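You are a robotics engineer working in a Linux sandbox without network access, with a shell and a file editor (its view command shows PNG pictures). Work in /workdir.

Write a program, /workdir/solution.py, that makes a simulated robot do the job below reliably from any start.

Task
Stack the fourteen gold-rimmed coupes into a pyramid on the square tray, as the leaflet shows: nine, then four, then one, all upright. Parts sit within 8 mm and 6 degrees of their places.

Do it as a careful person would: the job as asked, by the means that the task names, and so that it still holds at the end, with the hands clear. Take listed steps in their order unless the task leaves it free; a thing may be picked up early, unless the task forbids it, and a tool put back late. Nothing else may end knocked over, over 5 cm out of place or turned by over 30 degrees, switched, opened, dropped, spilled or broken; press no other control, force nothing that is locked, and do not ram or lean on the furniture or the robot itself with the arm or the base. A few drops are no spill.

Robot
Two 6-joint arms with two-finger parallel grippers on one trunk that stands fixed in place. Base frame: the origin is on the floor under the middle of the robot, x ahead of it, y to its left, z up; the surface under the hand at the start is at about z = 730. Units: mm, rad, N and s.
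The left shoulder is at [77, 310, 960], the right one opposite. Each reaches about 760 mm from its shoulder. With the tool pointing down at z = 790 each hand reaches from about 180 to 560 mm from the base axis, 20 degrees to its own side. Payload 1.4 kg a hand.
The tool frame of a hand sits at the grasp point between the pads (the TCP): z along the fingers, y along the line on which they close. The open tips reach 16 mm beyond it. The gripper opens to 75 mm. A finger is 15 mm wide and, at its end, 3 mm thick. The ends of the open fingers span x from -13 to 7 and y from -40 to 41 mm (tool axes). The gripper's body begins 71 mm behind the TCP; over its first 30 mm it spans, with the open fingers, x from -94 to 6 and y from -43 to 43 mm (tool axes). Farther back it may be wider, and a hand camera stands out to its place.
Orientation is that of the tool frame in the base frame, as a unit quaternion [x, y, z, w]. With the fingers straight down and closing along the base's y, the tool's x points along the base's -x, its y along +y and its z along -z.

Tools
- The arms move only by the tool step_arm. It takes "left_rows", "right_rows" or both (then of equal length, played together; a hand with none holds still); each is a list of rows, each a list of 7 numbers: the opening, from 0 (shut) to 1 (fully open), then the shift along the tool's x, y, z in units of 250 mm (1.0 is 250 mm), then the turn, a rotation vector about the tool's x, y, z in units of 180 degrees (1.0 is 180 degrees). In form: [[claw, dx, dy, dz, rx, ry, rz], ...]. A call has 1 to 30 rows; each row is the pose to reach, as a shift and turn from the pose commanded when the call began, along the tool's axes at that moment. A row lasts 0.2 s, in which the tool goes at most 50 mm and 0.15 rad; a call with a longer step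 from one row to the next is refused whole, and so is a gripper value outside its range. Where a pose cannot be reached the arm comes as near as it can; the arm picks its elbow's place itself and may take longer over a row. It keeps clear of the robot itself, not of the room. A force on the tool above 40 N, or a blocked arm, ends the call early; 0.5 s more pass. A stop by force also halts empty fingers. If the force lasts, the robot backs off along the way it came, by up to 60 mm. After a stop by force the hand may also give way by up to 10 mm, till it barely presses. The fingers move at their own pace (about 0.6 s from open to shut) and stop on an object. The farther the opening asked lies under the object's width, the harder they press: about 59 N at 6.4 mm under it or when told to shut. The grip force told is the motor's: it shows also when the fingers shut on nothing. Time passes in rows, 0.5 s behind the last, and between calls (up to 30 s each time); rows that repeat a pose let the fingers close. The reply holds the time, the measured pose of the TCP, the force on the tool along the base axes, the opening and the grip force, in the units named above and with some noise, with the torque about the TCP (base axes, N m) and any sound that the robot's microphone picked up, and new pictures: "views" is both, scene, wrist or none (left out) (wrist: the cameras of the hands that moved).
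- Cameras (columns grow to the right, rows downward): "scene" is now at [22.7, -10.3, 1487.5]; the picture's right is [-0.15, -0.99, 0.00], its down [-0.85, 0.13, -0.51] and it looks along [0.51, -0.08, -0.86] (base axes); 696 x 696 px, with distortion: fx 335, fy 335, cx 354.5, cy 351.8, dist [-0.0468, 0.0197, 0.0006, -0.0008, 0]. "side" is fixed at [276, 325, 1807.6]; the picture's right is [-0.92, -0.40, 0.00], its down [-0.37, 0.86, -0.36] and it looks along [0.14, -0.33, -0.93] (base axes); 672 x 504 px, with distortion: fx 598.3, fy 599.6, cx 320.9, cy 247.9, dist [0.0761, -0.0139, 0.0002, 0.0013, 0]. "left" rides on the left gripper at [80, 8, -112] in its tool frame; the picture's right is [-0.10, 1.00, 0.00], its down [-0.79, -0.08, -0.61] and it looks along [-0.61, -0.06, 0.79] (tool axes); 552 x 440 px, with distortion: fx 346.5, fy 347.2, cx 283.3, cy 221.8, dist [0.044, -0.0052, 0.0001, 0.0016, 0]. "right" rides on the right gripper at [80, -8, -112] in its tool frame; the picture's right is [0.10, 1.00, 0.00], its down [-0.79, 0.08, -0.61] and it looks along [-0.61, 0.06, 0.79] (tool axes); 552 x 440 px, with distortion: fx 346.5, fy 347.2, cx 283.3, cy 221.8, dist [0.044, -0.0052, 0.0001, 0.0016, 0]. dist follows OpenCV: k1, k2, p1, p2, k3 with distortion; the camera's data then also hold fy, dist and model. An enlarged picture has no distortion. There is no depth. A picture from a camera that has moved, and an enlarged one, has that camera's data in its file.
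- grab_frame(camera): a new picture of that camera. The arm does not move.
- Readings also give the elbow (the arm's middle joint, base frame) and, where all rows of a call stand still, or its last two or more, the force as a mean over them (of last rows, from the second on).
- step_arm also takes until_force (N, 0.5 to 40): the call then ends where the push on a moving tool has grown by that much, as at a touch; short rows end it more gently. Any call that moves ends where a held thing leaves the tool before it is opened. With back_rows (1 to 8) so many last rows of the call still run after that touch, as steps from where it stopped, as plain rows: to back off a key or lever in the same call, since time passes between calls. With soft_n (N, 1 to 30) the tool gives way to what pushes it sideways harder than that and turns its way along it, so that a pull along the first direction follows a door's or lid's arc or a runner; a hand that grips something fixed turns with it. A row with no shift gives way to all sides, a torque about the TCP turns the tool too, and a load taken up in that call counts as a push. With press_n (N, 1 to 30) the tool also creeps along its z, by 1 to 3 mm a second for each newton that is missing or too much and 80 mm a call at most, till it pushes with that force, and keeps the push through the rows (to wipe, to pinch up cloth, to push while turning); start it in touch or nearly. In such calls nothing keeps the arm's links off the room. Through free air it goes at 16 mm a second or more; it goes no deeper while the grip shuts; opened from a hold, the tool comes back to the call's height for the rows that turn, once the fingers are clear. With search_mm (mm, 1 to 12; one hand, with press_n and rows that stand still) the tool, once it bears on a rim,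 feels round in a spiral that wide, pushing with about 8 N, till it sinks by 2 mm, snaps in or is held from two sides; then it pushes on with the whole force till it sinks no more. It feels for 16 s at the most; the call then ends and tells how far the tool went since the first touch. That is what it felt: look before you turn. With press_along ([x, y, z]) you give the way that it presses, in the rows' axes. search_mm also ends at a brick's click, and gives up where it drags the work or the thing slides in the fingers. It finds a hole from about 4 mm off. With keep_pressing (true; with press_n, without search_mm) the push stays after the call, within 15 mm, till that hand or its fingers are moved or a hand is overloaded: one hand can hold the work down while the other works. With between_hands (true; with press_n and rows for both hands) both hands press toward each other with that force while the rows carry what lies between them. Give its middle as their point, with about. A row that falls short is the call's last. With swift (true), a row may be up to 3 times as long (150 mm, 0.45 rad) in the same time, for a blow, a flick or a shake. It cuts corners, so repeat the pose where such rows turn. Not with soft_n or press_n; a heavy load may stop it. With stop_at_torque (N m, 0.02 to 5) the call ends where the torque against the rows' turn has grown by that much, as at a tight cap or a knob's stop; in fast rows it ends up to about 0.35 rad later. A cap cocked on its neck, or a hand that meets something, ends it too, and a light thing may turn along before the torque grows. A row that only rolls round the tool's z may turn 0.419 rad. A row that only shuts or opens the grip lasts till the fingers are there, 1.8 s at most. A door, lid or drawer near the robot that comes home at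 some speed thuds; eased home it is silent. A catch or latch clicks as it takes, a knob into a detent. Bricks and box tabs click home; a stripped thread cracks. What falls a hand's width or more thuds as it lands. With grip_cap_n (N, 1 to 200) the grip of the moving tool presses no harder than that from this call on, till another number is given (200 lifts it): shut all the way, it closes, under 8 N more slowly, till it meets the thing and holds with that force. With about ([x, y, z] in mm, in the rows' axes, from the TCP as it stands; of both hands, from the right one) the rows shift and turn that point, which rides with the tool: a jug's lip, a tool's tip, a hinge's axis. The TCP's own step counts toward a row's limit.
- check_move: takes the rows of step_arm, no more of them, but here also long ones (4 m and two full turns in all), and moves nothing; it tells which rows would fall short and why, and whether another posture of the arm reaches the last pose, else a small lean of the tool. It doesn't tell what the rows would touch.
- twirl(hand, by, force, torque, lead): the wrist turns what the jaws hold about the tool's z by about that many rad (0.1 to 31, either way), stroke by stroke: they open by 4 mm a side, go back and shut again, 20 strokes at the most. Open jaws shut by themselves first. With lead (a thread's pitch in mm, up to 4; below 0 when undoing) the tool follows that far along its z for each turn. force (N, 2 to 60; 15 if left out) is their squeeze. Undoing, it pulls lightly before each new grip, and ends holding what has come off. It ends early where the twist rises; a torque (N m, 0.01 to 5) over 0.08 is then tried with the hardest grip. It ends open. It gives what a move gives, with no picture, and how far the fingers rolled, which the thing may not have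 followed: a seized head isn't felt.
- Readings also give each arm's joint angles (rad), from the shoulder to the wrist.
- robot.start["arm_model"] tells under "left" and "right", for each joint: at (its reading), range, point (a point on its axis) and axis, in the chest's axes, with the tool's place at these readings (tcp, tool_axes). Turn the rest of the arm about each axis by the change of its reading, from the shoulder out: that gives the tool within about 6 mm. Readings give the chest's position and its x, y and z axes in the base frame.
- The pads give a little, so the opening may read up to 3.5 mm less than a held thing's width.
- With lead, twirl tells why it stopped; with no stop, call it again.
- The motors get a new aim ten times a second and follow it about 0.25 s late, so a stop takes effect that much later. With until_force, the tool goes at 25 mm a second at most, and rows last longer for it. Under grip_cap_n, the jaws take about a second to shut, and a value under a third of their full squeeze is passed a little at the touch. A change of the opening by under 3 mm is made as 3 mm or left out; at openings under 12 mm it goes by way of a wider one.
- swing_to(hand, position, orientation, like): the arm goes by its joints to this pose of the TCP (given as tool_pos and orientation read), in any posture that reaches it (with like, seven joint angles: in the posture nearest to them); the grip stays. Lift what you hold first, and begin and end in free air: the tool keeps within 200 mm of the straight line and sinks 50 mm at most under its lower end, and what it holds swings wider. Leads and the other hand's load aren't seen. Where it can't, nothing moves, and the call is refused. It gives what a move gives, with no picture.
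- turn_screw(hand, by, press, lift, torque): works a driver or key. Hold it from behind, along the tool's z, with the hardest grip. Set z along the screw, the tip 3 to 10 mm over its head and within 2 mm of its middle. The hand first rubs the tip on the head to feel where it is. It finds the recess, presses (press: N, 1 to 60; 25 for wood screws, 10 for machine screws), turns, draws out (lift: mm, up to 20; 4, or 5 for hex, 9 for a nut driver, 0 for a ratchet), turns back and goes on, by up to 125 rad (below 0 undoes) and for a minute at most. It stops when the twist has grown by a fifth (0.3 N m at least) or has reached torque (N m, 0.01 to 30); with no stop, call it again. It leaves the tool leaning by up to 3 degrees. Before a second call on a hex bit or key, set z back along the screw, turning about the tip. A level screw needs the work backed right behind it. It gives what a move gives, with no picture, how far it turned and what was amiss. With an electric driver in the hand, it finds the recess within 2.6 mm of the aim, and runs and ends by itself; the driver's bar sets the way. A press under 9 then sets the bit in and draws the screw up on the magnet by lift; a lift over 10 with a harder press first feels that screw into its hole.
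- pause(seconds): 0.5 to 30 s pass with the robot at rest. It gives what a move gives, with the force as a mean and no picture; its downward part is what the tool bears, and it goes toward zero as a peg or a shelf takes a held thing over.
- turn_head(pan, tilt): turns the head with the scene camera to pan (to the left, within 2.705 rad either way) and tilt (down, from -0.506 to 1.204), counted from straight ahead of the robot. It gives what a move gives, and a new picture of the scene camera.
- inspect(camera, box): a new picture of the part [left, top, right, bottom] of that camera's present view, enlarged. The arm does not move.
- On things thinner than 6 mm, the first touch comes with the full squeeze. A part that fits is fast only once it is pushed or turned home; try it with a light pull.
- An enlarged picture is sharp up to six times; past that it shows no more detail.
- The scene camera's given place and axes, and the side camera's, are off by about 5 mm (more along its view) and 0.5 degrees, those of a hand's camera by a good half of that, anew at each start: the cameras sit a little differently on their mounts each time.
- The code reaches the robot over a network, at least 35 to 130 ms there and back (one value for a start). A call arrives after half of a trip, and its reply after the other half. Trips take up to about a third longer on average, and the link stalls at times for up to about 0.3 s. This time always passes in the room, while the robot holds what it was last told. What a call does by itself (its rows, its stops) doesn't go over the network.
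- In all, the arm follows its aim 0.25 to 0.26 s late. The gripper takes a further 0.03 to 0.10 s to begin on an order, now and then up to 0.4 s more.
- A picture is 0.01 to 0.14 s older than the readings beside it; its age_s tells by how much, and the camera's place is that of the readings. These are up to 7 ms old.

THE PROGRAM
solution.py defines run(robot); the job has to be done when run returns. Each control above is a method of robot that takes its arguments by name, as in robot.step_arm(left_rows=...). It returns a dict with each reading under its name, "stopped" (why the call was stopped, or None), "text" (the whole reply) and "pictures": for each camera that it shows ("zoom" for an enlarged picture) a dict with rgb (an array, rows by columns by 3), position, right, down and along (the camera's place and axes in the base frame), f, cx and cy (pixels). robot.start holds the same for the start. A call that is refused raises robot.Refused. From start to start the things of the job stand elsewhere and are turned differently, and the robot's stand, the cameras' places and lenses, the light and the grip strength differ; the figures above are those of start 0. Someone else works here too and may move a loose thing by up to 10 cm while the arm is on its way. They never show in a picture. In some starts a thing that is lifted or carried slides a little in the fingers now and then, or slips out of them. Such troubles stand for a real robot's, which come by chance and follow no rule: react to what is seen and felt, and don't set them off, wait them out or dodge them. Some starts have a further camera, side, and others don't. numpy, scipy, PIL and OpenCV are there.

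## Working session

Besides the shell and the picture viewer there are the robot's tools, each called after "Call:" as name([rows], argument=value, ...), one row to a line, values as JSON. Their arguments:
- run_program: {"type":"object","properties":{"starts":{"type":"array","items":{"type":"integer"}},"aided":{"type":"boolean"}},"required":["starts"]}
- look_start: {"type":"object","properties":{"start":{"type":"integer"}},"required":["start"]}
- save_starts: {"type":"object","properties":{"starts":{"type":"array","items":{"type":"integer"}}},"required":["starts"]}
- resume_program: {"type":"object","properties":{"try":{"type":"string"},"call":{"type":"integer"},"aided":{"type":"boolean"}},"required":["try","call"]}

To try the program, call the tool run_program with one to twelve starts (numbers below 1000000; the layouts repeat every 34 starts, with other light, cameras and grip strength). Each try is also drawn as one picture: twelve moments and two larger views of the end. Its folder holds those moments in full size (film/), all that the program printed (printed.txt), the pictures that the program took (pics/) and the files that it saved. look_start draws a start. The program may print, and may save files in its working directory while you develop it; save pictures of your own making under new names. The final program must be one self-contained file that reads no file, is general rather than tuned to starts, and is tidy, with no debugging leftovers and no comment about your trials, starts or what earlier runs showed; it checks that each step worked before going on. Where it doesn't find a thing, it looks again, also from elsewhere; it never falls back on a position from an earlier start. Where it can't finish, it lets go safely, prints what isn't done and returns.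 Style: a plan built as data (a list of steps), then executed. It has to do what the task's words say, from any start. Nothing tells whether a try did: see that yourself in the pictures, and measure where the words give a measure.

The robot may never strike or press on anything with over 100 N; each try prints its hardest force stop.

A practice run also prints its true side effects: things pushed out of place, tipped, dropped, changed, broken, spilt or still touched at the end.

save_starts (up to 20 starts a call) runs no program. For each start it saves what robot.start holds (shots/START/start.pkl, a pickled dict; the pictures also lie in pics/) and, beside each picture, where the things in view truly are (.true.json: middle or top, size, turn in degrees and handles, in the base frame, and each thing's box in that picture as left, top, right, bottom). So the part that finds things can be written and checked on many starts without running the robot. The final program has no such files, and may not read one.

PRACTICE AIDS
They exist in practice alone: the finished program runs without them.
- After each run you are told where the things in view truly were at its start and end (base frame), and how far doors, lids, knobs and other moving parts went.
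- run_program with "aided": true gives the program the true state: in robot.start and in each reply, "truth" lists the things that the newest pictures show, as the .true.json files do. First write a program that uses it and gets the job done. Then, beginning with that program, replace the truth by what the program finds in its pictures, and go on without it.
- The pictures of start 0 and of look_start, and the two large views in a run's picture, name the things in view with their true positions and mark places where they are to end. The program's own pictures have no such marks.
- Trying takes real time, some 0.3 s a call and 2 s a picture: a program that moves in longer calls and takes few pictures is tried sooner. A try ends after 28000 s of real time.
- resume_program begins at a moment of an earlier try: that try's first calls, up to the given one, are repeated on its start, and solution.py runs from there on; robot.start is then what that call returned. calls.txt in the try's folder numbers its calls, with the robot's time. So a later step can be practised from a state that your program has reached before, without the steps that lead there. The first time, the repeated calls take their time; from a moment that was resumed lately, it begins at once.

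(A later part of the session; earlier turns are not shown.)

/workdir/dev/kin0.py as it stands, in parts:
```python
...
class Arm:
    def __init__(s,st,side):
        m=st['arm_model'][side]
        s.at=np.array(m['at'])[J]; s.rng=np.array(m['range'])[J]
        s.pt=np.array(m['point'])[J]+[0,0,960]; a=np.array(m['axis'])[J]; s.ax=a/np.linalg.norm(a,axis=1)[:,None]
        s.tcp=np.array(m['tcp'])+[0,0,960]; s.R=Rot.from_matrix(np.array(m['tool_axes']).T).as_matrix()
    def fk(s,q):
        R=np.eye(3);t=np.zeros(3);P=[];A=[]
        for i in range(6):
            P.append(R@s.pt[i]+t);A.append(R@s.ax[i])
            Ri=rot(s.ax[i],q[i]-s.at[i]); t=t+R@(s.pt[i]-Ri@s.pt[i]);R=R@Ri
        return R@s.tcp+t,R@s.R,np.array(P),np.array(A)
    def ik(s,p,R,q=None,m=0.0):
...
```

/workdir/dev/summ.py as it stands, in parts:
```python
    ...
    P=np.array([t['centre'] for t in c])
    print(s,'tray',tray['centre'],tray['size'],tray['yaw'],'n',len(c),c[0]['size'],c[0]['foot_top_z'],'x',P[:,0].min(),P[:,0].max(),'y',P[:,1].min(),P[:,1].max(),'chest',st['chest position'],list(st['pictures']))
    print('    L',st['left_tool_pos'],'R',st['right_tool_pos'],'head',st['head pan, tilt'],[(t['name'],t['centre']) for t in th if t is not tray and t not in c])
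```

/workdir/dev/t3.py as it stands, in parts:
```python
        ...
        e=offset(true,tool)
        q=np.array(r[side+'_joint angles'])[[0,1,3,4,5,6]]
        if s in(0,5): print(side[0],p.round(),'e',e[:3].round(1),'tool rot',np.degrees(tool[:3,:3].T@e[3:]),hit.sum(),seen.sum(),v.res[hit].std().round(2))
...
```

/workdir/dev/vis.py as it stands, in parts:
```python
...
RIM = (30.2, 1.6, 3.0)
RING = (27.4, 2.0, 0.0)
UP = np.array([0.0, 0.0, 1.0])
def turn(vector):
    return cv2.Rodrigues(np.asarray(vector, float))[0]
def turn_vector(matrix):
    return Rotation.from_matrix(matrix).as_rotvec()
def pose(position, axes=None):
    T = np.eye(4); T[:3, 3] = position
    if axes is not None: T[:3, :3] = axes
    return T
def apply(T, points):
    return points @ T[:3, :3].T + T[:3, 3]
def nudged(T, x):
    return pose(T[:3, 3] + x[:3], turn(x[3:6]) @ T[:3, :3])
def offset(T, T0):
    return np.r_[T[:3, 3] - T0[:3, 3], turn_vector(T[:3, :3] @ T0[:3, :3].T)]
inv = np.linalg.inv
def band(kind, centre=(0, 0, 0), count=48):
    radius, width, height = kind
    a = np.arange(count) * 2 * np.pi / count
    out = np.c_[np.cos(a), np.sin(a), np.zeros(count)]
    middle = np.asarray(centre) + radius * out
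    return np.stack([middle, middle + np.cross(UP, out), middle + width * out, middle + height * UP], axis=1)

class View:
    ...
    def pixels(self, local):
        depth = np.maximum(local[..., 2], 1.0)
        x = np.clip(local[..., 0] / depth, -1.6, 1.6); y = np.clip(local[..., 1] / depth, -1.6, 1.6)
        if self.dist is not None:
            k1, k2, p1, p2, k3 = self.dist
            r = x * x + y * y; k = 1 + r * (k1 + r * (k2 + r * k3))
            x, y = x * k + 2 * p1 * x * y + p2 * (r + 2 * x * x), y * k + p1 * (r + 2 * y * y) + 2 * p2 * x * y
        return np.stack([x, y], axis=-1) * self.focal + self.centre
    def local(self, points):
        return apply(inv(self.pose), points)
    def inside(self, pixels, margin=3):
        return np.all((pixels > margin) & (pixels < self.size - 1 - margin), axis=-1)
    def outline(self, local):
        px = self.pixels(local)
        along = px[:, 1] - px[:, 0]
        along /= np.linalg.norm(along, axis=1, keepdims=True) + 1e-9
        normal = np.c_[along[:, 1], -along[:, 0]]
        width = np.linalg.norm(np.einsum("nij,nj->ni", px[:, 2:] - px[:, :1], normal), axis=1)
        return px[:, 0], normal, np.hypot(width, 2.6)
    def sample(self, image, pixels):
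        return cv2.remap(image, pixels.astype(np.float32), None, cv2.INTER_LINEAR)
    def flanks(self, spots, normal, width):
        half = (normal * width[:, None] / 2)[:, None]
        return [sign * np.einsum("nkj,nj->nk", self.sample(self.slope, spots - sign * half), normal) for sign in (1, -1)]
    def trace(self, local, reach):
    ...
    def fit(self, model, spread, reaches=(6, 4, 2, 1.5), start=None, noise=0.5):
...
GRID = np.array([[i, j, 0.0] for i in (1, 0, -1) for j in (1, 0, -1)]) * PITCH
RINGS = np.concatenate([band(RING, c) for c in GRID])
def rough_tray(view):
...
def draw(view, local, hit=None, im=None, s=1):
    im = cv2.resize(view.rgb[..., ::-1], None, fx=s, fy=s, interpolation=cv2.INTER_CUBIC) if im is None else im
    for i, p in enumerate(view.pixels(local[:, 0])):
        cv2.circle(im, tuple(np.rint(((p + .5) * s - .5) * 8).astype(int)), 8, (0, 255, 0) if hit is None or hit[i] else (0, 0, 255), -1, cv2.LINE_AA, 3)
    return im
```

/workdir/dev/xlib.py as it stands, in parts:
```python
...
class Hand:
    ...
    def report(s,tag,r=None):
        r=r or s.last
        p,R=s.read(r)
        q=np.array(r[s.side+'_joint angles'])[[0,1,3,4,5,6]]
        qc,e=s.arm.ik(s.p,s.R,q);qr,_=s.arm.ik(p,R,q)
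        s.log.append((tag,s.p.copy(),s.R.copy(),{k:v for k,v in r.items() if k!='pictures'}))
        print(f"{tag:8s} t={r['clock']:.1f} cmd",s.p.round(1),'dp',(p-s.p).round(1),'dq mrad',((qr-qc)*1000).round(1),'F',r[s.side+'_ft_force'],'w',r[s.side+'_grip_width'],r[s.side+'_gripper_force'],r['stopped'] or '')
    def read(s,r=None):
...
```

View /workdir/dev/a.png

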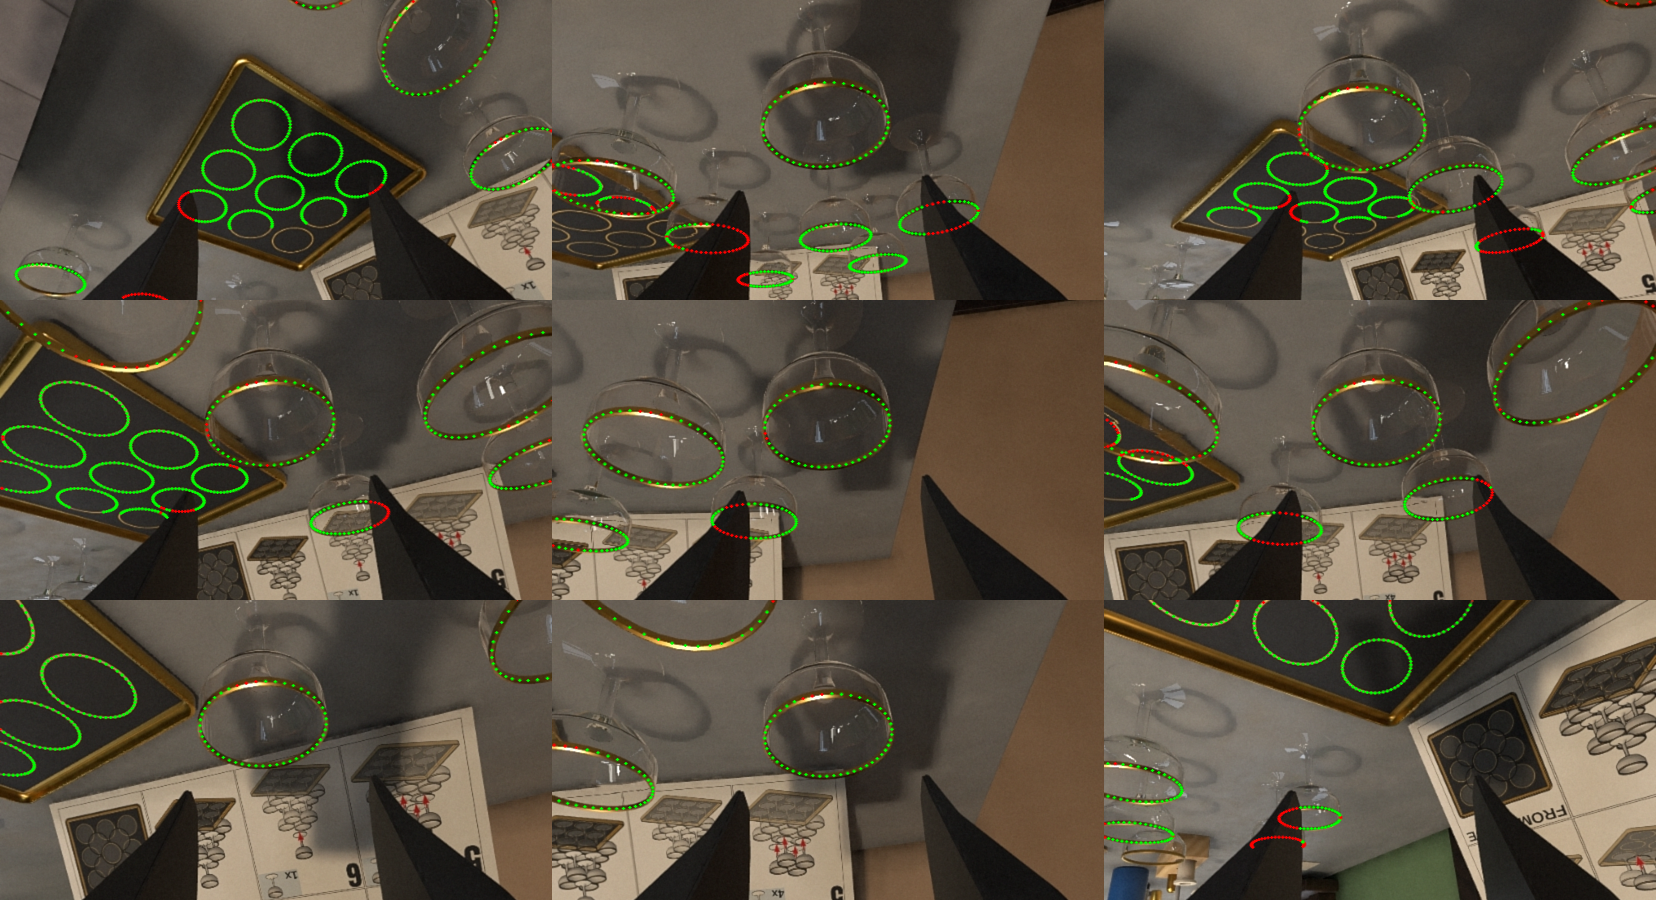

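```bash
cd /workdir; cat > dev/t4.py <<'E'
import pickle,sys,time
sys.path.insert(0,'dev')
from vis import *
from kin0 import Arm
np.set_printoptions(precision=2,suppress=True,linewidth=200)
ALL=pickle.load(open('dev/all.pkl','rb'))
def skew(v): return np.cross(np.eye(3),v)
for (s,side),L in ALL.items():
    st=pickle.load(open(f'shots/{s}/start.pkl','rb'));arm=Arm(st,side)
    A=[];b=[];Ws=[];qp=None
    for q,tool,true,cov,nh,ns,cam,pc,Rc in L:
        p,R,P,Ax=arm.fk(q);Jm=np.vstack([np.cross(Ax,p-P).T,Ax.T])
        qc,_=arm.ik(pc,Rc,q)
        sg=np.clip((q-qp)/0.02,-1,1) if qp is not None else np.array([1,0,0,0,0,0]);qp=q
        lever=-Jm[2]/300
        base=np.block([[np.eye(3),-skew(p-P[0])[:,:2]],[np.zeros((3,3)),np.eye(3)[:,:2]]])
        Rr=np.block([[R,-skew(p-cam[:3,3])@R],[np.zeros((3,3)),R]])
        A.append(np.hstack([Jm,base,Rr,(Jm*lever)[:,1:4],Jm*sg]));b.append(offset(true,tool))
        M=np.eye(6);M[:3,3:]=-skew(p-cam[:3,3])
        Ws.append(inv(M@cov@M.T+np.diag([.4,.4,.4,.002,.002,.002])**2))
    pr=np.r_[.02,.02,.02,.04,.04,.08,1,1,1,.001,.001,3,3,3,.006,.006,.006,.01,.01,.01,[.005]*6]
    H=sum(a.T@w@a for a,w in zip(A,Ws))+np.diag(pr**-2);x=np.linalg.solve(H,sum(a.T@w@e for a,w,e in zip(A,Ws,b)))
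    r=np.array([e-a@x for a,e in zip(A,b)])
    print(s,side,'res',r.std(0)*[1,1,1,57,57,57],'q0',np.degrees(x[:6]),'\n    base',x[6:9],'mount',x[11:14],np.degrees(x[14:17]),'sag',np.degrees(x[17:20]),'lash',np.degrees(x[20:]))
print(np.sqrt(np.diag(inv(H)))[11:14])
E
python3 dev/t4.py
cat > dev/t5.py <<'E'
import pickle,sys,time
sys.path.insert(0,'dev')
from vis import *
ims=[]
for s in [0,2,5,7]:
    o=pickle.load(open(f'runs/005_start{s}/out.pkl','rb'));row=[]
    for side in ('left','right'):
        r=[w for w in o['wrist'] if w[0]==side][3][3]
        v=View(r['pictures'][side]);tool=pose(r[side+'_tool_pos'],Rotation.from_quat(r[side+'_orientation']).as_matrix())
        P=np.array([[x,y*sg,z] for sg in (1,-1) for x,y,z in [(7,37.5,16),(7,40.5,16),(-3,37.5,16),(7,37.5,0),(7,37.5,-16),(-19,37.5,0),(-35,37.5,-16)]])
        v.rgb=np.clip(v.rgb*2.0,0,255).astype('u1')
        im=draw(v,v.local(apply(tool,P))[:,None],s=2)
        row.append(im[300:520,280:880])
    ims.append(np.hstack(row))
cv2.imwrite('dev/a.png',np.vstack(ims))
E
python3 dev/t5.py
```

```text
0 left res [0.35 0.35 0.57 0.19 0.12 0.07] q0 [ 0.07 -1.28  1.19 -2.14  1.62  1.08] 
    base [-4.02 -1.6  -0.06] mount [-0.41  0.21  1.75] [ 0.19  0.5  -0.01] sag [ 0.57 -0.07  0.15] lash [-0.09 -0.08 -0.06 -0.02 -0.04 -0.05]
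0 right res [0.31 0.68 0.42 0.21 0.14 0.1 ] q0 [ 0.37 -0.99  0.61 -0.77  0.93 -4.92] 
    base [5.31 3.12 0.74] mount [ 4.64  2.02 -8.5 ] [ 0.04  1.02 -0.1 ] sag [ 0.55  0.4  -0.1 ] lash [-0.15 -0.05 -0.05 -0.08  0.02 -0.06]
2 left res [0.41 0.34 0.37 0.18 0.12 0.07] q0 [-0.36 -0.7   0.52 -0.46 -0.94 -1.51] 
    base [-0.47  0.92  0.44] mount [-1.36 -1.2  -4.02] [ 0.05 -0.13  0.05] sag [ 0.39 -0.05  0.44] lash [-0.1  -0.01  0.01  0.03 -0.   -0.08]
2 right res [0.31 0.72 0.32 0.29 0.13 0.1 ] q0 [ 0.14 -0.16  0.4   1.19  2.25 -3.  ] 
    base [12.8   5.75 -0.14] mount [ 1.17 -0.76 -0.87] [-0.37  1.18  0.  ] sag [0.26 0.19 0.22] lash [-0.18 -0.07 -0.02  0.02  0.02 -0.11]
5 left res [0.27 0.52 0.4  0.25 0.09 0.11] q0 [ 0.25 -0.72  0.26  0.55  1.32 -2.38] 
    base [ 7.62 -0.77 -0.19] mount [1.41 0.56 0.75] [0.32 1.12 0.01] sag [0.49 0.27 0.27] lash [-0.12 -0.03  0.01  0.02 -0.08 -0.06]
5 right res [0.3  0.32 0.38 0.14 0.13 0.12] q0 [-0.31 -0.75  0.26 -1.37 -0.16 -0.63] 
    base [-4.43  3.16  0.88] mount [ 2.91  0.38 -4.87] [ 0.09  0.47 -0.03] sag [ 0.41  0.18 -0.16] lash [-0.13 -0.02 -0.03 -0.03 -0.01 -0.02]
7 left res [0.46 0.63 0.49 0.25 0.12 0.11] q0 [ 0.32 -1.25  0.74 -1.09  1.71 -4.66] 
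    base [ 2.44 -4.42  0.52] mount [ 0.06 -0.19 -1.95] [0.13 1.31 0.03] sag [0.62 0.35 0.15] lash [-0.11 -0.06 -0.02 -0.   -0.   -0.01]
7 right res [0.3  0.53 0.56 0.24 0.16 0.22] q0 [-0.65 -0.46 -0.16  1.02 -1.8  -0.8 ] 
    base [ 7.59 -2.86 -0.12] mount [-1.03 -0.57  2.61] [-0.66  1.19  0.01] sag [0.33 0.26 0.62] lash [-0.19 -0.04 -0.02 -0.03 -0.03 -0.05]
[0.66 0.85 0.87]
```

View /workdir/dev/a.png

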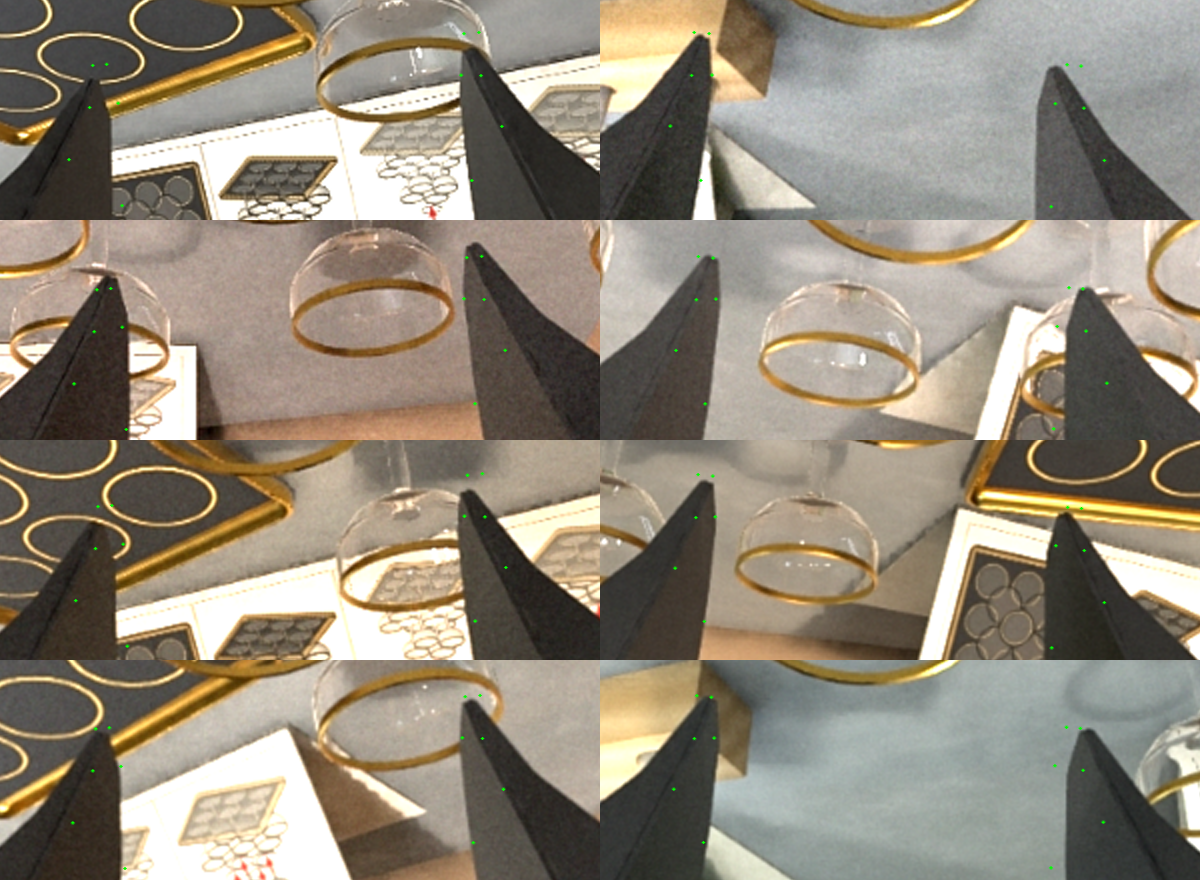

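```bash
cd /workdir; cat > dev/t6.py <<'E'
# bundle adjustment for constants
import pickle,sys,time
sys.path.insert(0,'dev')
from vis import *
from scipy.optimize import least_squares
from scipy.sparse import lil_matrix
np.set_printoptions(precision=2,suppress=True,linewidth=200)
ALL=pickle.load(open('dev/all.pkl','rb'))
for s in [0,2,5,7]:
    o=pickle.load(open(f'runs/005_start{s}/out.pkl','rb'))
    v=View(o['scene']['pictures']['scene'])
    sc,T=rough_tray(v)
    tr=o['scene']['truth'];tray=tr[0];P=np.array([t['centre'] for t in tr if 'coupe' in t['name']])
    z=View(o['zooms'][0]['pictures']['zoom'])
    x,hit,seen,cov=z.fit(lambda x:z.local(apply(nudged(T,x),RINGS)),[10,10,20,.03,.03,.05],(10,6,3,2,1.5))
    T=nudged(T,x);yaw=turn_vector(T[:3,:3])[2]
    Tt=pose([*tray['centre'][:2],735],turn(UP*yaw));W=Tt@inv(T)
    C=[];Z=[]
    for zi in o['zooms']:
        z=View(zi['pictures']['zoom']);z.pose=W@z.pose;Z.append(z)
        if len(Z)==1: continue
        for p in P:
            c=np.array([p[0],p[1],816.5])
            if not z.inside(z.pixels(z.local(c)),50): continue
            x,hit,seen,cov=z.fit(lambda x:z.local(band(RIM,c+x,96)),[10,10,10],(10,6,4,3,2,1.5))
            C.append(c+x)
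    C=np.array(C);views=[(z,0) for z in Z];poses=[Z[0].pose]
    for side,p,R,r in o['wrist']:
        for q,tool,true,cov,nh,ns,cam,pc,Rc in ALL[s,side]:
            if np.allclose(pc,p) and nh>150:
                views.append((View(r['pictures'][side]),len(poses)));poses.append(true@inv(tool)@cam)
    n=len(C)
    def pts(x):
        return np.concatenate([apply(Tt,band((RING[0]+x[0],*RING[1:]),c)) for c in GRID]+[band((RIM[0]+x[1],*RIM[1:]),[*(C[i,:2]+x[3+2*i:5+2*i]),816+x[2]]) for i in range(n)])
    x=np.zeros(3+2*n+6*len(poses));o0=3+2*n
    for it in range(3):
        Pn=pts(x);M=[v.trace(apply(inv(nudged(poses[k],x[o0+6*k:o0+6*k+6])),Pn),2) for v,k in views]
        def res(x):
            Pn=pts(x)[:,0];out=[]
            for (v,k),(g,nm,f,_) in zip(views,M):
                out.append(np.sum((v.pixels(apply(inv(nudged(poses[k],x[o0+6*k:o0+6*k+6])),Pn[f]))-g[f])*nm[f],1))
            return np.concatenate(out)
        r0=res(x);J=np.stack([(res(x+d*1e-5)-r0)/1e-5 for d in np.eye(len(x))],1);d=np.zeros(len(x))
        for _ in range(6):
            w=1/(1+((r0+J@d)/.4)**2);d=-np.linalg.solve(J.T@(w[:,None]*J),J.T@(w*r0))
        x+=d
    Cn=C[:,:2]+x[3:o0].reshape(-1,2)
    idx=[np.argmin(np.linalg.norm(P[:,:2]-c,axis=1)) for c in Cn];a=Cn-Cn.mean(0);b=P[idx,:2]-P[idx,:2].mean(0)
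    k=np.vdot(a@[1,1j],b@[1,1j])/np.sum(a*a)
    print(s,'ring,rim,dz',x[:3],'scene',x[o0:o0+3],np.degrees(x[o0+3:o0+6]),'mad',np.median(np.abs(res(x))).round(3),'scale',round(abs(k),4),np.abs(k*(a@[1,1j])-b@[1,1j]).max().round(2))
E
python3 dev/t6.py
cat > dev/t7.py <<'E'
import pickle,sys,time
sys.path.insert(0,'dev')
from vis import *
# rectify the mean wrist picture on the finger's planes
ims=[]
for s,side in [(2,'left'),(7,'left'),(0,'right')]:
    o=pickle.load(open(f'runs/005_start{s}/out.pkl','rb'))
    rs=[w[3] for w in o['wrist'] if w[0]==side];r=rs[0]
    m=np.mean([np.log(r['pictures'][side]['rgb'].mean(2)+5) for r in rs],0).astype('f4');m=np.clip((m-2.6)*110,0,255).astype('u1')
    v=View(r['pictures'][side]);tool=pose(r[side+'_tool_pos'],Rotation.from_quat(r[side+'_orientation']).as_matrix())
    row=[]
    for sg in (1,-1):
        Z,Y=np.meshgrid(np.arange(25,-35,-.2),np.arange(30,60,.2),indexing='ij')
        a=cv2.cvtColor(v.sample(m,v.pixels(v.local(apply(tool,np.stack([Z*0+6,sg*Y,Z],-1))))),8);a[25::50,::3]=(0,255,0);a[::3,::50]=(0,255,0);row.append(a)
        Z,X=np.meshgrid(np.arange(25,-35,-.2),np.arange(-40,10,.2),indexing='ij')
        a=cv2.cvtColor(v.sample(m,v.pixels(v.local(apply(tool,np.stack([X,Z*0+sg*37.5,Z],-1))))),8);a[25::50,::3]=(0,255,0);a[::3,::50]=(0,255,0);row.append(a)
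    ims.append(np.hstack(row))
cv2.imwrite('dev/a.png',np.vstack(ims))
E
python3 dev/t7.py
```

```text
0 ring,rim,dz [-0.08 -0.05  0.44] scene [-0.62  0.2  -0.72] [-0.02 -0.06  0.01] mad 0.102 scale 1.0008 0.49
2 ring,rim,dz [-0.06 -0.05  0.44] scene [-0.57 -0.19 -0.6 ] [ 0.01 -0.05  0.01] mad 0.099 scale 1.0008 0.58
5 ring,rim,dz [-0.08 -0.06  0.45] scene [-0.14  0.13 -0.31] [-0.02 -0.02  0.01] mad 0.109 scale 1.0011 0.56
7 ring,rim,dz [-0.07 -0.06  0.49] scene [0.18 0.1  0.17] [-0.01  0.02  0.  ] mad 0.102 scale 1.0011 0.62
```

View /workdir/dev/a.png

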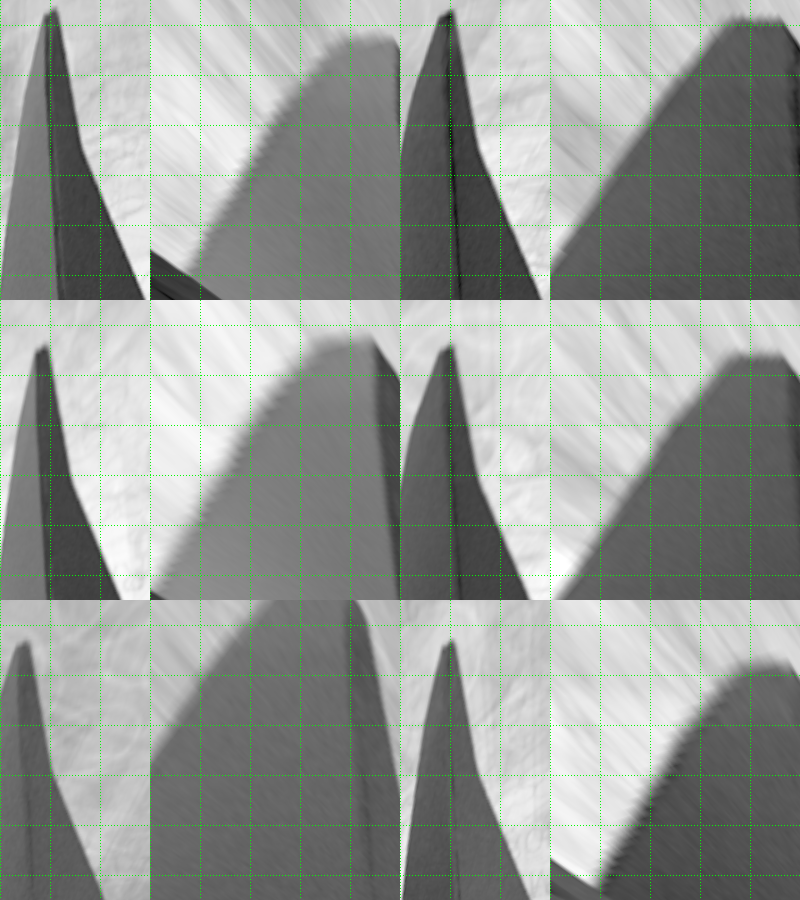

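```bash
cd /workdir; cat > dev/t8.py <<'E'
import pickle,sys,time
sys.path.insert(0,'dev')
from vis import *
from scipy.optimize import minimize
np.set_printoptions(precision=2,suppress=True,linewidth=200)
def model(m):
    C=np.array([[6,54.5+m[0],-31],[6,45+m[1],-10+m[2]],[6,40.5+m[3],16],[6,37.5,16],[-4+m[4],37.5,16],[-36+m[5],37.5,-25]])
    out=[]
    for sg in (1,-1):
        K=(C*[1,sg,1])[::sg]
        for a,b,n in zip(K,K[1:],(10,12,4,3,14)[::sg]):
            for t in (np.arange(n)+.5)/n: out.append([a+t*(b-a),a+(t+.01)*(b-a)])
    return np.array(out)
def score(v,M,G,pts,shifts):
    px=v.pixels(apply(M,pts));d=px[:,1]-px[:,0];d/=np.linalg.norm(d,axis=1)[:,None];n=np.c_[-d[:,1],d[:,0]]
    sp=v.pixels(apply(M,pts[None,:,0]+shifts[:,None]))
    return np.einsum('knj,nj->kn',v.sample(G,sp),n).mean(1)
def grad(rgbs,sig):
    m=cv2.GaussianBlur(np.mean([np.log(r.mean(2)+10) for r in rgbs],0).astype('f4'),(0,0),sig)
    G=np.dstack([cv2.Sobel(m,-1,*d,scale=1/8) for d in ((1,0),(0,1))])
    mag=cv2.GaussianBlur(cv2.dilate(np.linalg.norm(G,axis=2),np.ones((7,7))),(0,0),2)
    return G/(mag[...,None]+.03)
def find(v,M,G,pts):
    c=np.zeros(3)
    for span,step in ((10,1),(1.5,.25)):
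        g=np.arange(-span,span+.01,step);S=c+np.stack(np.meshgrid(g,g,g),-1).reshape(-1,3)
        sc=score(v,M,G,pts,S);c=S[sc.argmax()]
    return c,sc.max()
D=[]
def add(r,side,rgbs):
    v=View(r['pictures'][side]);tool=pose(r[side+'_tool_pos'],Rotation.from_quat(r[side+'_orientation']).as_matrix())
    D.append((v,inv(v.pose)@tool,grad(rgbs,1.2)))
for s in [0,2,5,7]:
    o=pickle.load(open(f'runs/005_start{s}/out.pkl','rb'))
    for side in ('left','right'):
        rs=[w[3] for w in o['wrist'] if w[0]==side];add(rs[0],side,[r['pictures'][side]['rgb'] for r in rs])
m=np.zeros(6);X=np.array([find(*d,model(m))[0] for d in D])
f=lambda x:-sum(score(*d,model(x[:6]),x[None,6+3*i:9+3*i])[0] for i,d in enumerate(D))
r=minimize(f,np.r_[m,X.ravel()],method='L-BFGS-B',jac=lambda x:np.array([(f(x+.1*e)-f(x-.1*e))/.2 for e in np.eye(len(x))]));m=r.x[:6];print(m,r.fun/8)
for d in D: print(*find(*d,model(m)))
D=[]
for s in range(34):
    st=pickle.load(open(f'shots/{s}/start.pkl','rb'))
    for side in ('left','right'): add(st,side,[st['pictures'][side]['rgb']])
t=time.time();R=np.array([np.r_[find(*d,model(m))] for d in D]);print((time.time()-t)/68)
print(R.reshape(-1,8)[[0,2,5,7]]);print(np.sort(R[:,3])[:12])
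for k in (0,1): print(R[k::2].mean(0),R[k::2].std(0),np.abs(R[k::2]).max(0))
E
python3 dev/t8.py
```

```text
[-1.28 -0.3  -0.5  -0.59 -3.6   0.18] -0.8338366483471455
[ 0.5  -1.5  -4.75] 0.821498180537851
[-3.   -2.25  5.5 ] 0.8199732888401572
[2.   0.5  3.25] 0.8399365248012858
[ 2.75  2.   -3.  ] 0.8080938584636377
[-0.75 -1.75 -3.  ] 0.8224312005775931
[-1.25 -0.25  2.5 ] 0.8357470298850105
[ 0.5  -0.5  -1.25] 0.8468360765102169
[ 3.  2. -4.] 0.823075289502544
0.1203578745617586
[[ 0.75 -2.   -5.5   0.62 -3.75 -2.    5.5   0.78]
 [ 2.25  0.75  3.25  0.61  2.    1.25 -2.    0.45]
 [-6.25  0.25  6.75  0.42 -2.   -1.    2.75  0.78]
 [ 0.75  0.   -1.5   0.55  3.    2.25 -3.5   0.8 ]]
[0.4  0.41 0.42 0.42 0.42 0.42 0.43 0.44 0.45 0.45 0.45 0.46]
[ 0.6  -0.1  -1.34  0.56] [2.71 1.55 3.51 0.07] [6.25 3.75 9.   0.7 ]
[-0.37 -0.61  0.36  0.64] [3.   2.02 3.78 0.16] [ 6.5   4.   10.75  0.82]
```

```bash
cd /workdir; df -h . | tail -1; cat > dev/src.py <<'E'
"""Stack fourteen gold-rimmed coupes into a pyramid on the square tray.

The glass is nearly invisible, so all measuring is done on gold circles of known
size: the rims of the coupes and the rings printed on the tray. The head camera
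maps them; a hand camera finds its own pose in that map and the pose of the coupe
between its fingers. Units are mm and rad; a pose is a 4 x 4 matrix.
"""

import itertools
from collections import namedtuple

import cv2
import numpy as np
from numpy.linalg import inv, norm
from scipy.sparse.csgraph import dijkstra
from scipy.spatial.transform import Rotation

Band = namedtuple("Band", "radius width height")
Fit = namedtuple("Fit", "x cov hits share")
Place = namedtuple("Place", "name layer back left")
Coupe = namedtuple("Coupe", "rim tilt")
Transfer = namedtuple("Transfer", "arm rim lean heading end_heading route")

RIM = Band(30.15, 1.6, 3.0)
RING = Band(27.33, 2.0, 0.0)
RING_PITCH = 66.0
PLACE_PITCH = 67.0
TRAY_FLOOR = 5.0
COUPE_HEIGHT = 88.0
RIM_HEIGHT = 86.5
BOWL_RADIUS = 31.0
OPEN_WIDTH = 75.0
GRIP_FORCE = 25.0
GRIP_POINT = np.array([-3.0, 0.0, -3.0])
HOVER = 50.0
CARRY = 28.0
EDGE = 0.008
UP = np.array([0.0, 0.0, 1.0])

PLACES = [
    Place("back row, middle", 0, 1, 0),
    Place("back row, left", 0, 1, 1),
    Place("back row, right", 0, 1, -1),
    Place("middle row, middle", 0, 0, 0),
    Place("middle row, left", 0, 0, 1),
    Place("middle row, right", 0, 0, -1),
    Place("front row, middle", 0, -1, 0),
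    Place("front row, left", 0, -1, 1),
    Place("front row, right", 0, -1, -1),
    Place("second layer, back left", 1, 0.5, 0.5),
    Place("second layer, back right", 1, 0.5, -0.5),
    Place("second layer, front left", 1, -0.5, 0.5),
    Place("second layer, front right", 1, -0.5, -0.5),
    Place("top", 2, 0, 0),
]


def note(*a):
    pass


class Trouble(Exception):
    """A step did not work out."""


# ---------------------------------------------------------------- geometry

def turn(vector):
    return cv2.Rodrigues(np.asarray(vector, float))[0]


def pose(position, axes=None):
    matrix = np.eye(4)
    matrix[:3, 3] = position
    if axes is not None:
        matrix[:3, :3] = axes
    return matrix


def apply(frame, points):
    return points @ frame[:3, :3].T + frame[:3, 3]


def nudged(frame, change):
    """The frame shifted by change[:3] and turned about its origin by change[3:]."""
    return pose(frame[:3, 3] + change[:3], turn(change[3:]) @ frame[:3, :3])


def offset(frame, origin):
    """The change that nudges origin onto frame."""
    spin = Rotation.from_matrix(frame[:3, :3] @ origin[:3, :3].T).as_rotvec()
    return np.r_[frame[:3, 3] - origin[:3, 3], spin]


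def shifted(frame, shift):
    return pose(shift) @ frame


def bearing(vector):
    return np.arctan2(vector[1], vector[0])


def toward(heading):
    return np.array([np.cos(heading), np.sin(heading), 0.0])


def tilt_of(frame):
    return np.arccos(np.clip(frame[2, 2], -1, 1))


def upright(rim, heading):
    return pose(rim, turn(heading * UP))


def grip_pose(rim, heading, lean):
    """The hand round an upright bowl, leaning about the line on which it closes."""
    axes = turn(heading * UP) @ turn([0, -lean, 0]) @ np.diag([-1.0, 1.0, -1.0])
    return pose(rim - axes @ GRIP_POINT, axes)


def circle(band, centre=(0, 0, 0), count=48):
    """Points round a gold band, each with its tangent, width and height as offset points."""
    out = np.array([toward(a) for a in np.arange(count) * 2 * np.pi / count])
    middle = np.asarray(centre) + band.radius * out
    return np.stack([middle, middle + np.cross(UP, out), middle + band.width * out,
                     middle + band.height * UP], axis=1)


def polyline(corners, counts):
    """Pairs of close points spread along a polyline."""
    return np.array([[a + t * (b - a), a + (t + 0.01) * (b - a)]
                     for a, b, n in zip(corners, corners[1:], counts)
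                     for t in (np.arange(n) + 0.5) / n])


def lattice(*axes):
    return np.stack(np.meshgrid(*axes, indexing="ij"), axis=-1).astype(float)


RING_CENTRES = lattice((-1, 0, 1), (-1, 0, 1), (0,)).reshape(-1, 3) * RING_PITCH
TRAY_RINGS = np.concatenate([circle(RING, centre) for centre in RING_CENTRES])
RIM_POINTS = circle(RIM, count=72)

# An open finger as its hand's camera sees it: outer edge, tip, sloping inner edge.
FINGER = np.array([[6, 53.7, -31], [6, 45.1, -10.5], [6, 40.3, 16], [6, 37.9, 16],
                   [-7.6, 37.9, 16], [-35.8, 37.9, -25]])
FINGER_EDGES = np.concatenate([polyline((FINGER * [1, side, 1])[::side], (10, 12, 4, 3, 14)[::side])
                               for side in (1, -1)])

# Points on the open hand that could touch something: fingers, body and camera.
BLADE = np.array([[7, 58, -71], [7, 45, -10], [7, 40.5, 16], [-4, 40.5, 16], [-30, 45, -10],
                  [-94, 58, -71]])
HAND_POINTS = np.concatenate(
    [polyline(BLADE * [1, side, 1], (6, 13, 3, 13, 8))[:, 0] for side in (1, 0.85, -0.85, -1)]
    + [lattice((-94, -44, 6), (-58, -29, 0, 29, 58), (-71, -101)).reshape(-1, 3),
       lattice((72, 88, 104), (-20, 0, 20), (-104, -136)).reshape(-1, 3)])


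def clearance(hand, rims):
    """The least distance from the open hand to the coupes with these rims."""
    if len(rims) == 0:
        return np.inf
    gap = apply(hand, HAND_POINTS)[:, None] - np.array(rims)
    return np.maximum(norm(gap[..., :2], axis=-1) - BOWL_RADIUS, gap[..., 2] - 2).min()


# ---------------------------------------------------------------- pictures

def sample(image, pixels):
    return cv2.remap(image, pixels.astype(np.float32), None, cv2.INTER_LINEAR)


def slopes(image):
    return np.dstack([cv2.Sobel(image, -1, *order, scale=1 / 8) for order in ((1, 0), (0, 1))])


def normals(pixels):
    along = pixels[:, 1] - pixels[:, 0]
    return np.c_[-along[:, 1], along[:, 0]] / (norm(along, axis=1, keepdims=True) + 1e-9)


class View:
    """A picture with its camera, and the means to fit gold circles to it."""

    def __init__(self, picture, correction=np.eye(4)):
        axes = np.column_stack([picture[name] for name in ("right", "down", "along")])
        self.pose = correction @ pose(picture["position"], Rotation.from_matrix(axes).as_matrix())
        self.focal = np.array([picture["f"], picture.get("fy", picture["f"])])
        self.centre = np.array([picture["cx"], picture["cy"]])
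        self.dist = picture.get("dist")
        self.rgb = picture["rgb"].astype(np.float32)
        self.size = np.array(self.rgb.shape[1::-1])
        red, green, blue = cv2.split(cv2.GaussianBlur(self.rgb, (0, 0), 0.6))
        warm = (red + green) / 2
        self.gold = cv2.GaussianBlur((warm - blue) / (warm + blue + 60), (0, 0), 0.7)
        self.slope = slopes(self.gold)
        self.clear = np.pad(np.ones(np.array(self.gold.shape) - 10, np.uint8), 5)

    def local(self, points):
        return apply(inv(self.pose), points)

    def pixels(self, local):
        depth = np.maximum(local[..., 2], 1.0)
        x, y = (np.clip(local[..., k] / depth, -1.6, 1.6) for k in (0, 1))
        if self.dist is not None:
            k1, k2, p1, p2, k3 = self.dist
            r = x * x + y * y
            k = 1 + r * (k1 + r * (k2 + r * k3))
            x, y = (x * k + 2 * p1 * x * y + p2 * (r + 2 * x * x),
                    y * k + 2 * p2 * x * y + p1 * (r + 2 * y * y))
        return np.stack([x, y], axis=-1) * self.focal + self.centre

    def shows(self, pixels):
        return sample(self.clear, pixels[None])[0] > 0

    def thin_gold(self, size):
        shape = cv2.getStructuringElement(cv2.MORPH_ELLIPSE, (size, size))
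        return cv2.morphologyEx(self.gold, cv2.MORPH_TOPHAT, shape)

    def circle_map(self, band, z, low, high, cell):
        """For each point of a level grid, how much a gold circle round it shows (0 to 1)."""
        grid = lattice(np.arange(low[0], high[0], cell), np.arange(low[1], high[1], cell), (z,))[:, :, 0]
        thin = self.thin_gold(2 * int(self.focal[0] / 300) + 5)
        flat = np.minimum(sample(thin, self.pixels(self.local(grid))) / 0.1, 1)
        n = int((band.radius + 12) / cell)
        off = np.hypot(*np.mgrid[-n:n + 1, -n:n + 1]) * cell - band.radius
        core, sides = (np.exp(-0.5 * (d / 1.5) ** 2) for d in (off, np.abs(off) - 7))
        kernel = (core / core.sum() - sides / sides.sum()).astype(np.float32)
        return cv2.filter2D(flat, -1, kernel, borderType=cv2.BORDER_CONSTANT), grid

    def trace(self, local, reach):
        """How far across each point of a projected band the gold lies, within reach pixels."""
        spots = self.pixels(local)
        middle, normal = spots[:, 0], normals(spots)
        width = np.hypot(norm(np.einsum("nij,nj->ni", spots[:, 2:] - spots[:, :1], normal), axis=1), 2.6)
        across = np.arange(-reach - 3, reach + 3.1, 0.5)
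        flanks = []
        for sign in (1, -1):
            probes = middle[:, None] + (across - sign * width[:, None] / 2)[..., None] * normal[:, None]
            flanks.append(sign * np.einsum("nkj,nj->nk", sample(self.slope, probes), normal))
        strength = np.maximum(np.minimum(*flanks) - EDGE, 0) * (np.abs(across) <= reach)
        best = across[np.argmax(strength * np.exp(-(across / reach) ** 2), axis=1)]
        edges = []
        for flank in flanks:
            edge = best
            for _ in range(4):
                weight = np.maximum(flank, 0) ** 2 * np.exp(-((across - edge[:, None]) / 1.7) ** 2) + 1e-12
                edge = weight @ across / weight.sum(axis=1)
            edges.append(edge)
        return middle, normal, np.mean(edges, axis=0), strength.any(axis=1) & self.shows(middle)

    def fit(self, model, spread, reach=6.0, start=None):
        """Fit x so that model(x), band points in the camera's frame, lies on the gold."""
        spread = np.asarray(spread, float)
        x = np.zeros(len(spread)) if start is None else np.array(start, float)
        for radius in np.geomspace(reach, 1.5, 5):
            middle, normal, miss, found = self.trace(model(x), radius)
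            effect = np.stack([np.sum((self.pixels(model(x + d / 1000)[:, 0]) - middle) * normal, axis=1)
                               for d in np.diag(spread)], axis=1) * 1000
            step = np.zeros(len(x))
            for scale in np.geomspace(radius, max(radius / 4, 0.7), 5):
                weight = found / (1 + ((miss - effect @ step) / scale) ** 2) ** 2
                info = effect.T @ (weight[:, None] * effect) + np.eye(len(x))
                step = np.linalg.solve(info, effect.T @ (weight * miss) - x / spread)
            x = x + step * spread
        hits = int(np.sum(found & (np.abs(miss - effect @ step) < 1.0)))
        return Fit(x, inv(info) * np.outer(spread, spread), hits, hits / max(self.shows(middle).sum(), 1))

    def likely_poses(self, guess, points, count):
        """Camera poses round a guess that lay many of the points on thin gold."""
        reach = 70
        away = cv2.distanceTransform((self.thin_gold(11) < 0.06).astype(np.uint8), cv2.DIST_L2, 3)
        near = np.exp(-0.5 * (away / 2.5) ** 2)
        near = np.pad(near - cv2.GaussianBlur(near, (0, 0), 8), reach)
        trials = []
        for roll, advance in itertools.product(np.radians(np.arange(-10, 11, 2)), range(-20, 21, 10)):
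            camera = guess @ pose(advance * UP, turn(roll * UP))
            spots = self.pixels(apply(inv(camera), points[:, 0]))
            spots = np.rint(spots[self.shows(spots)]).astype(int)
            if len(spots) == 0:
                continue
            score = sum(near[y:y + 2 * reach + 1:2, x:x + 2 * reach + 1:2] for x, y in spots)
            shift = 2 * np.array(np.unravel_index(score.argmax(), score.shape))[::-1] - reach
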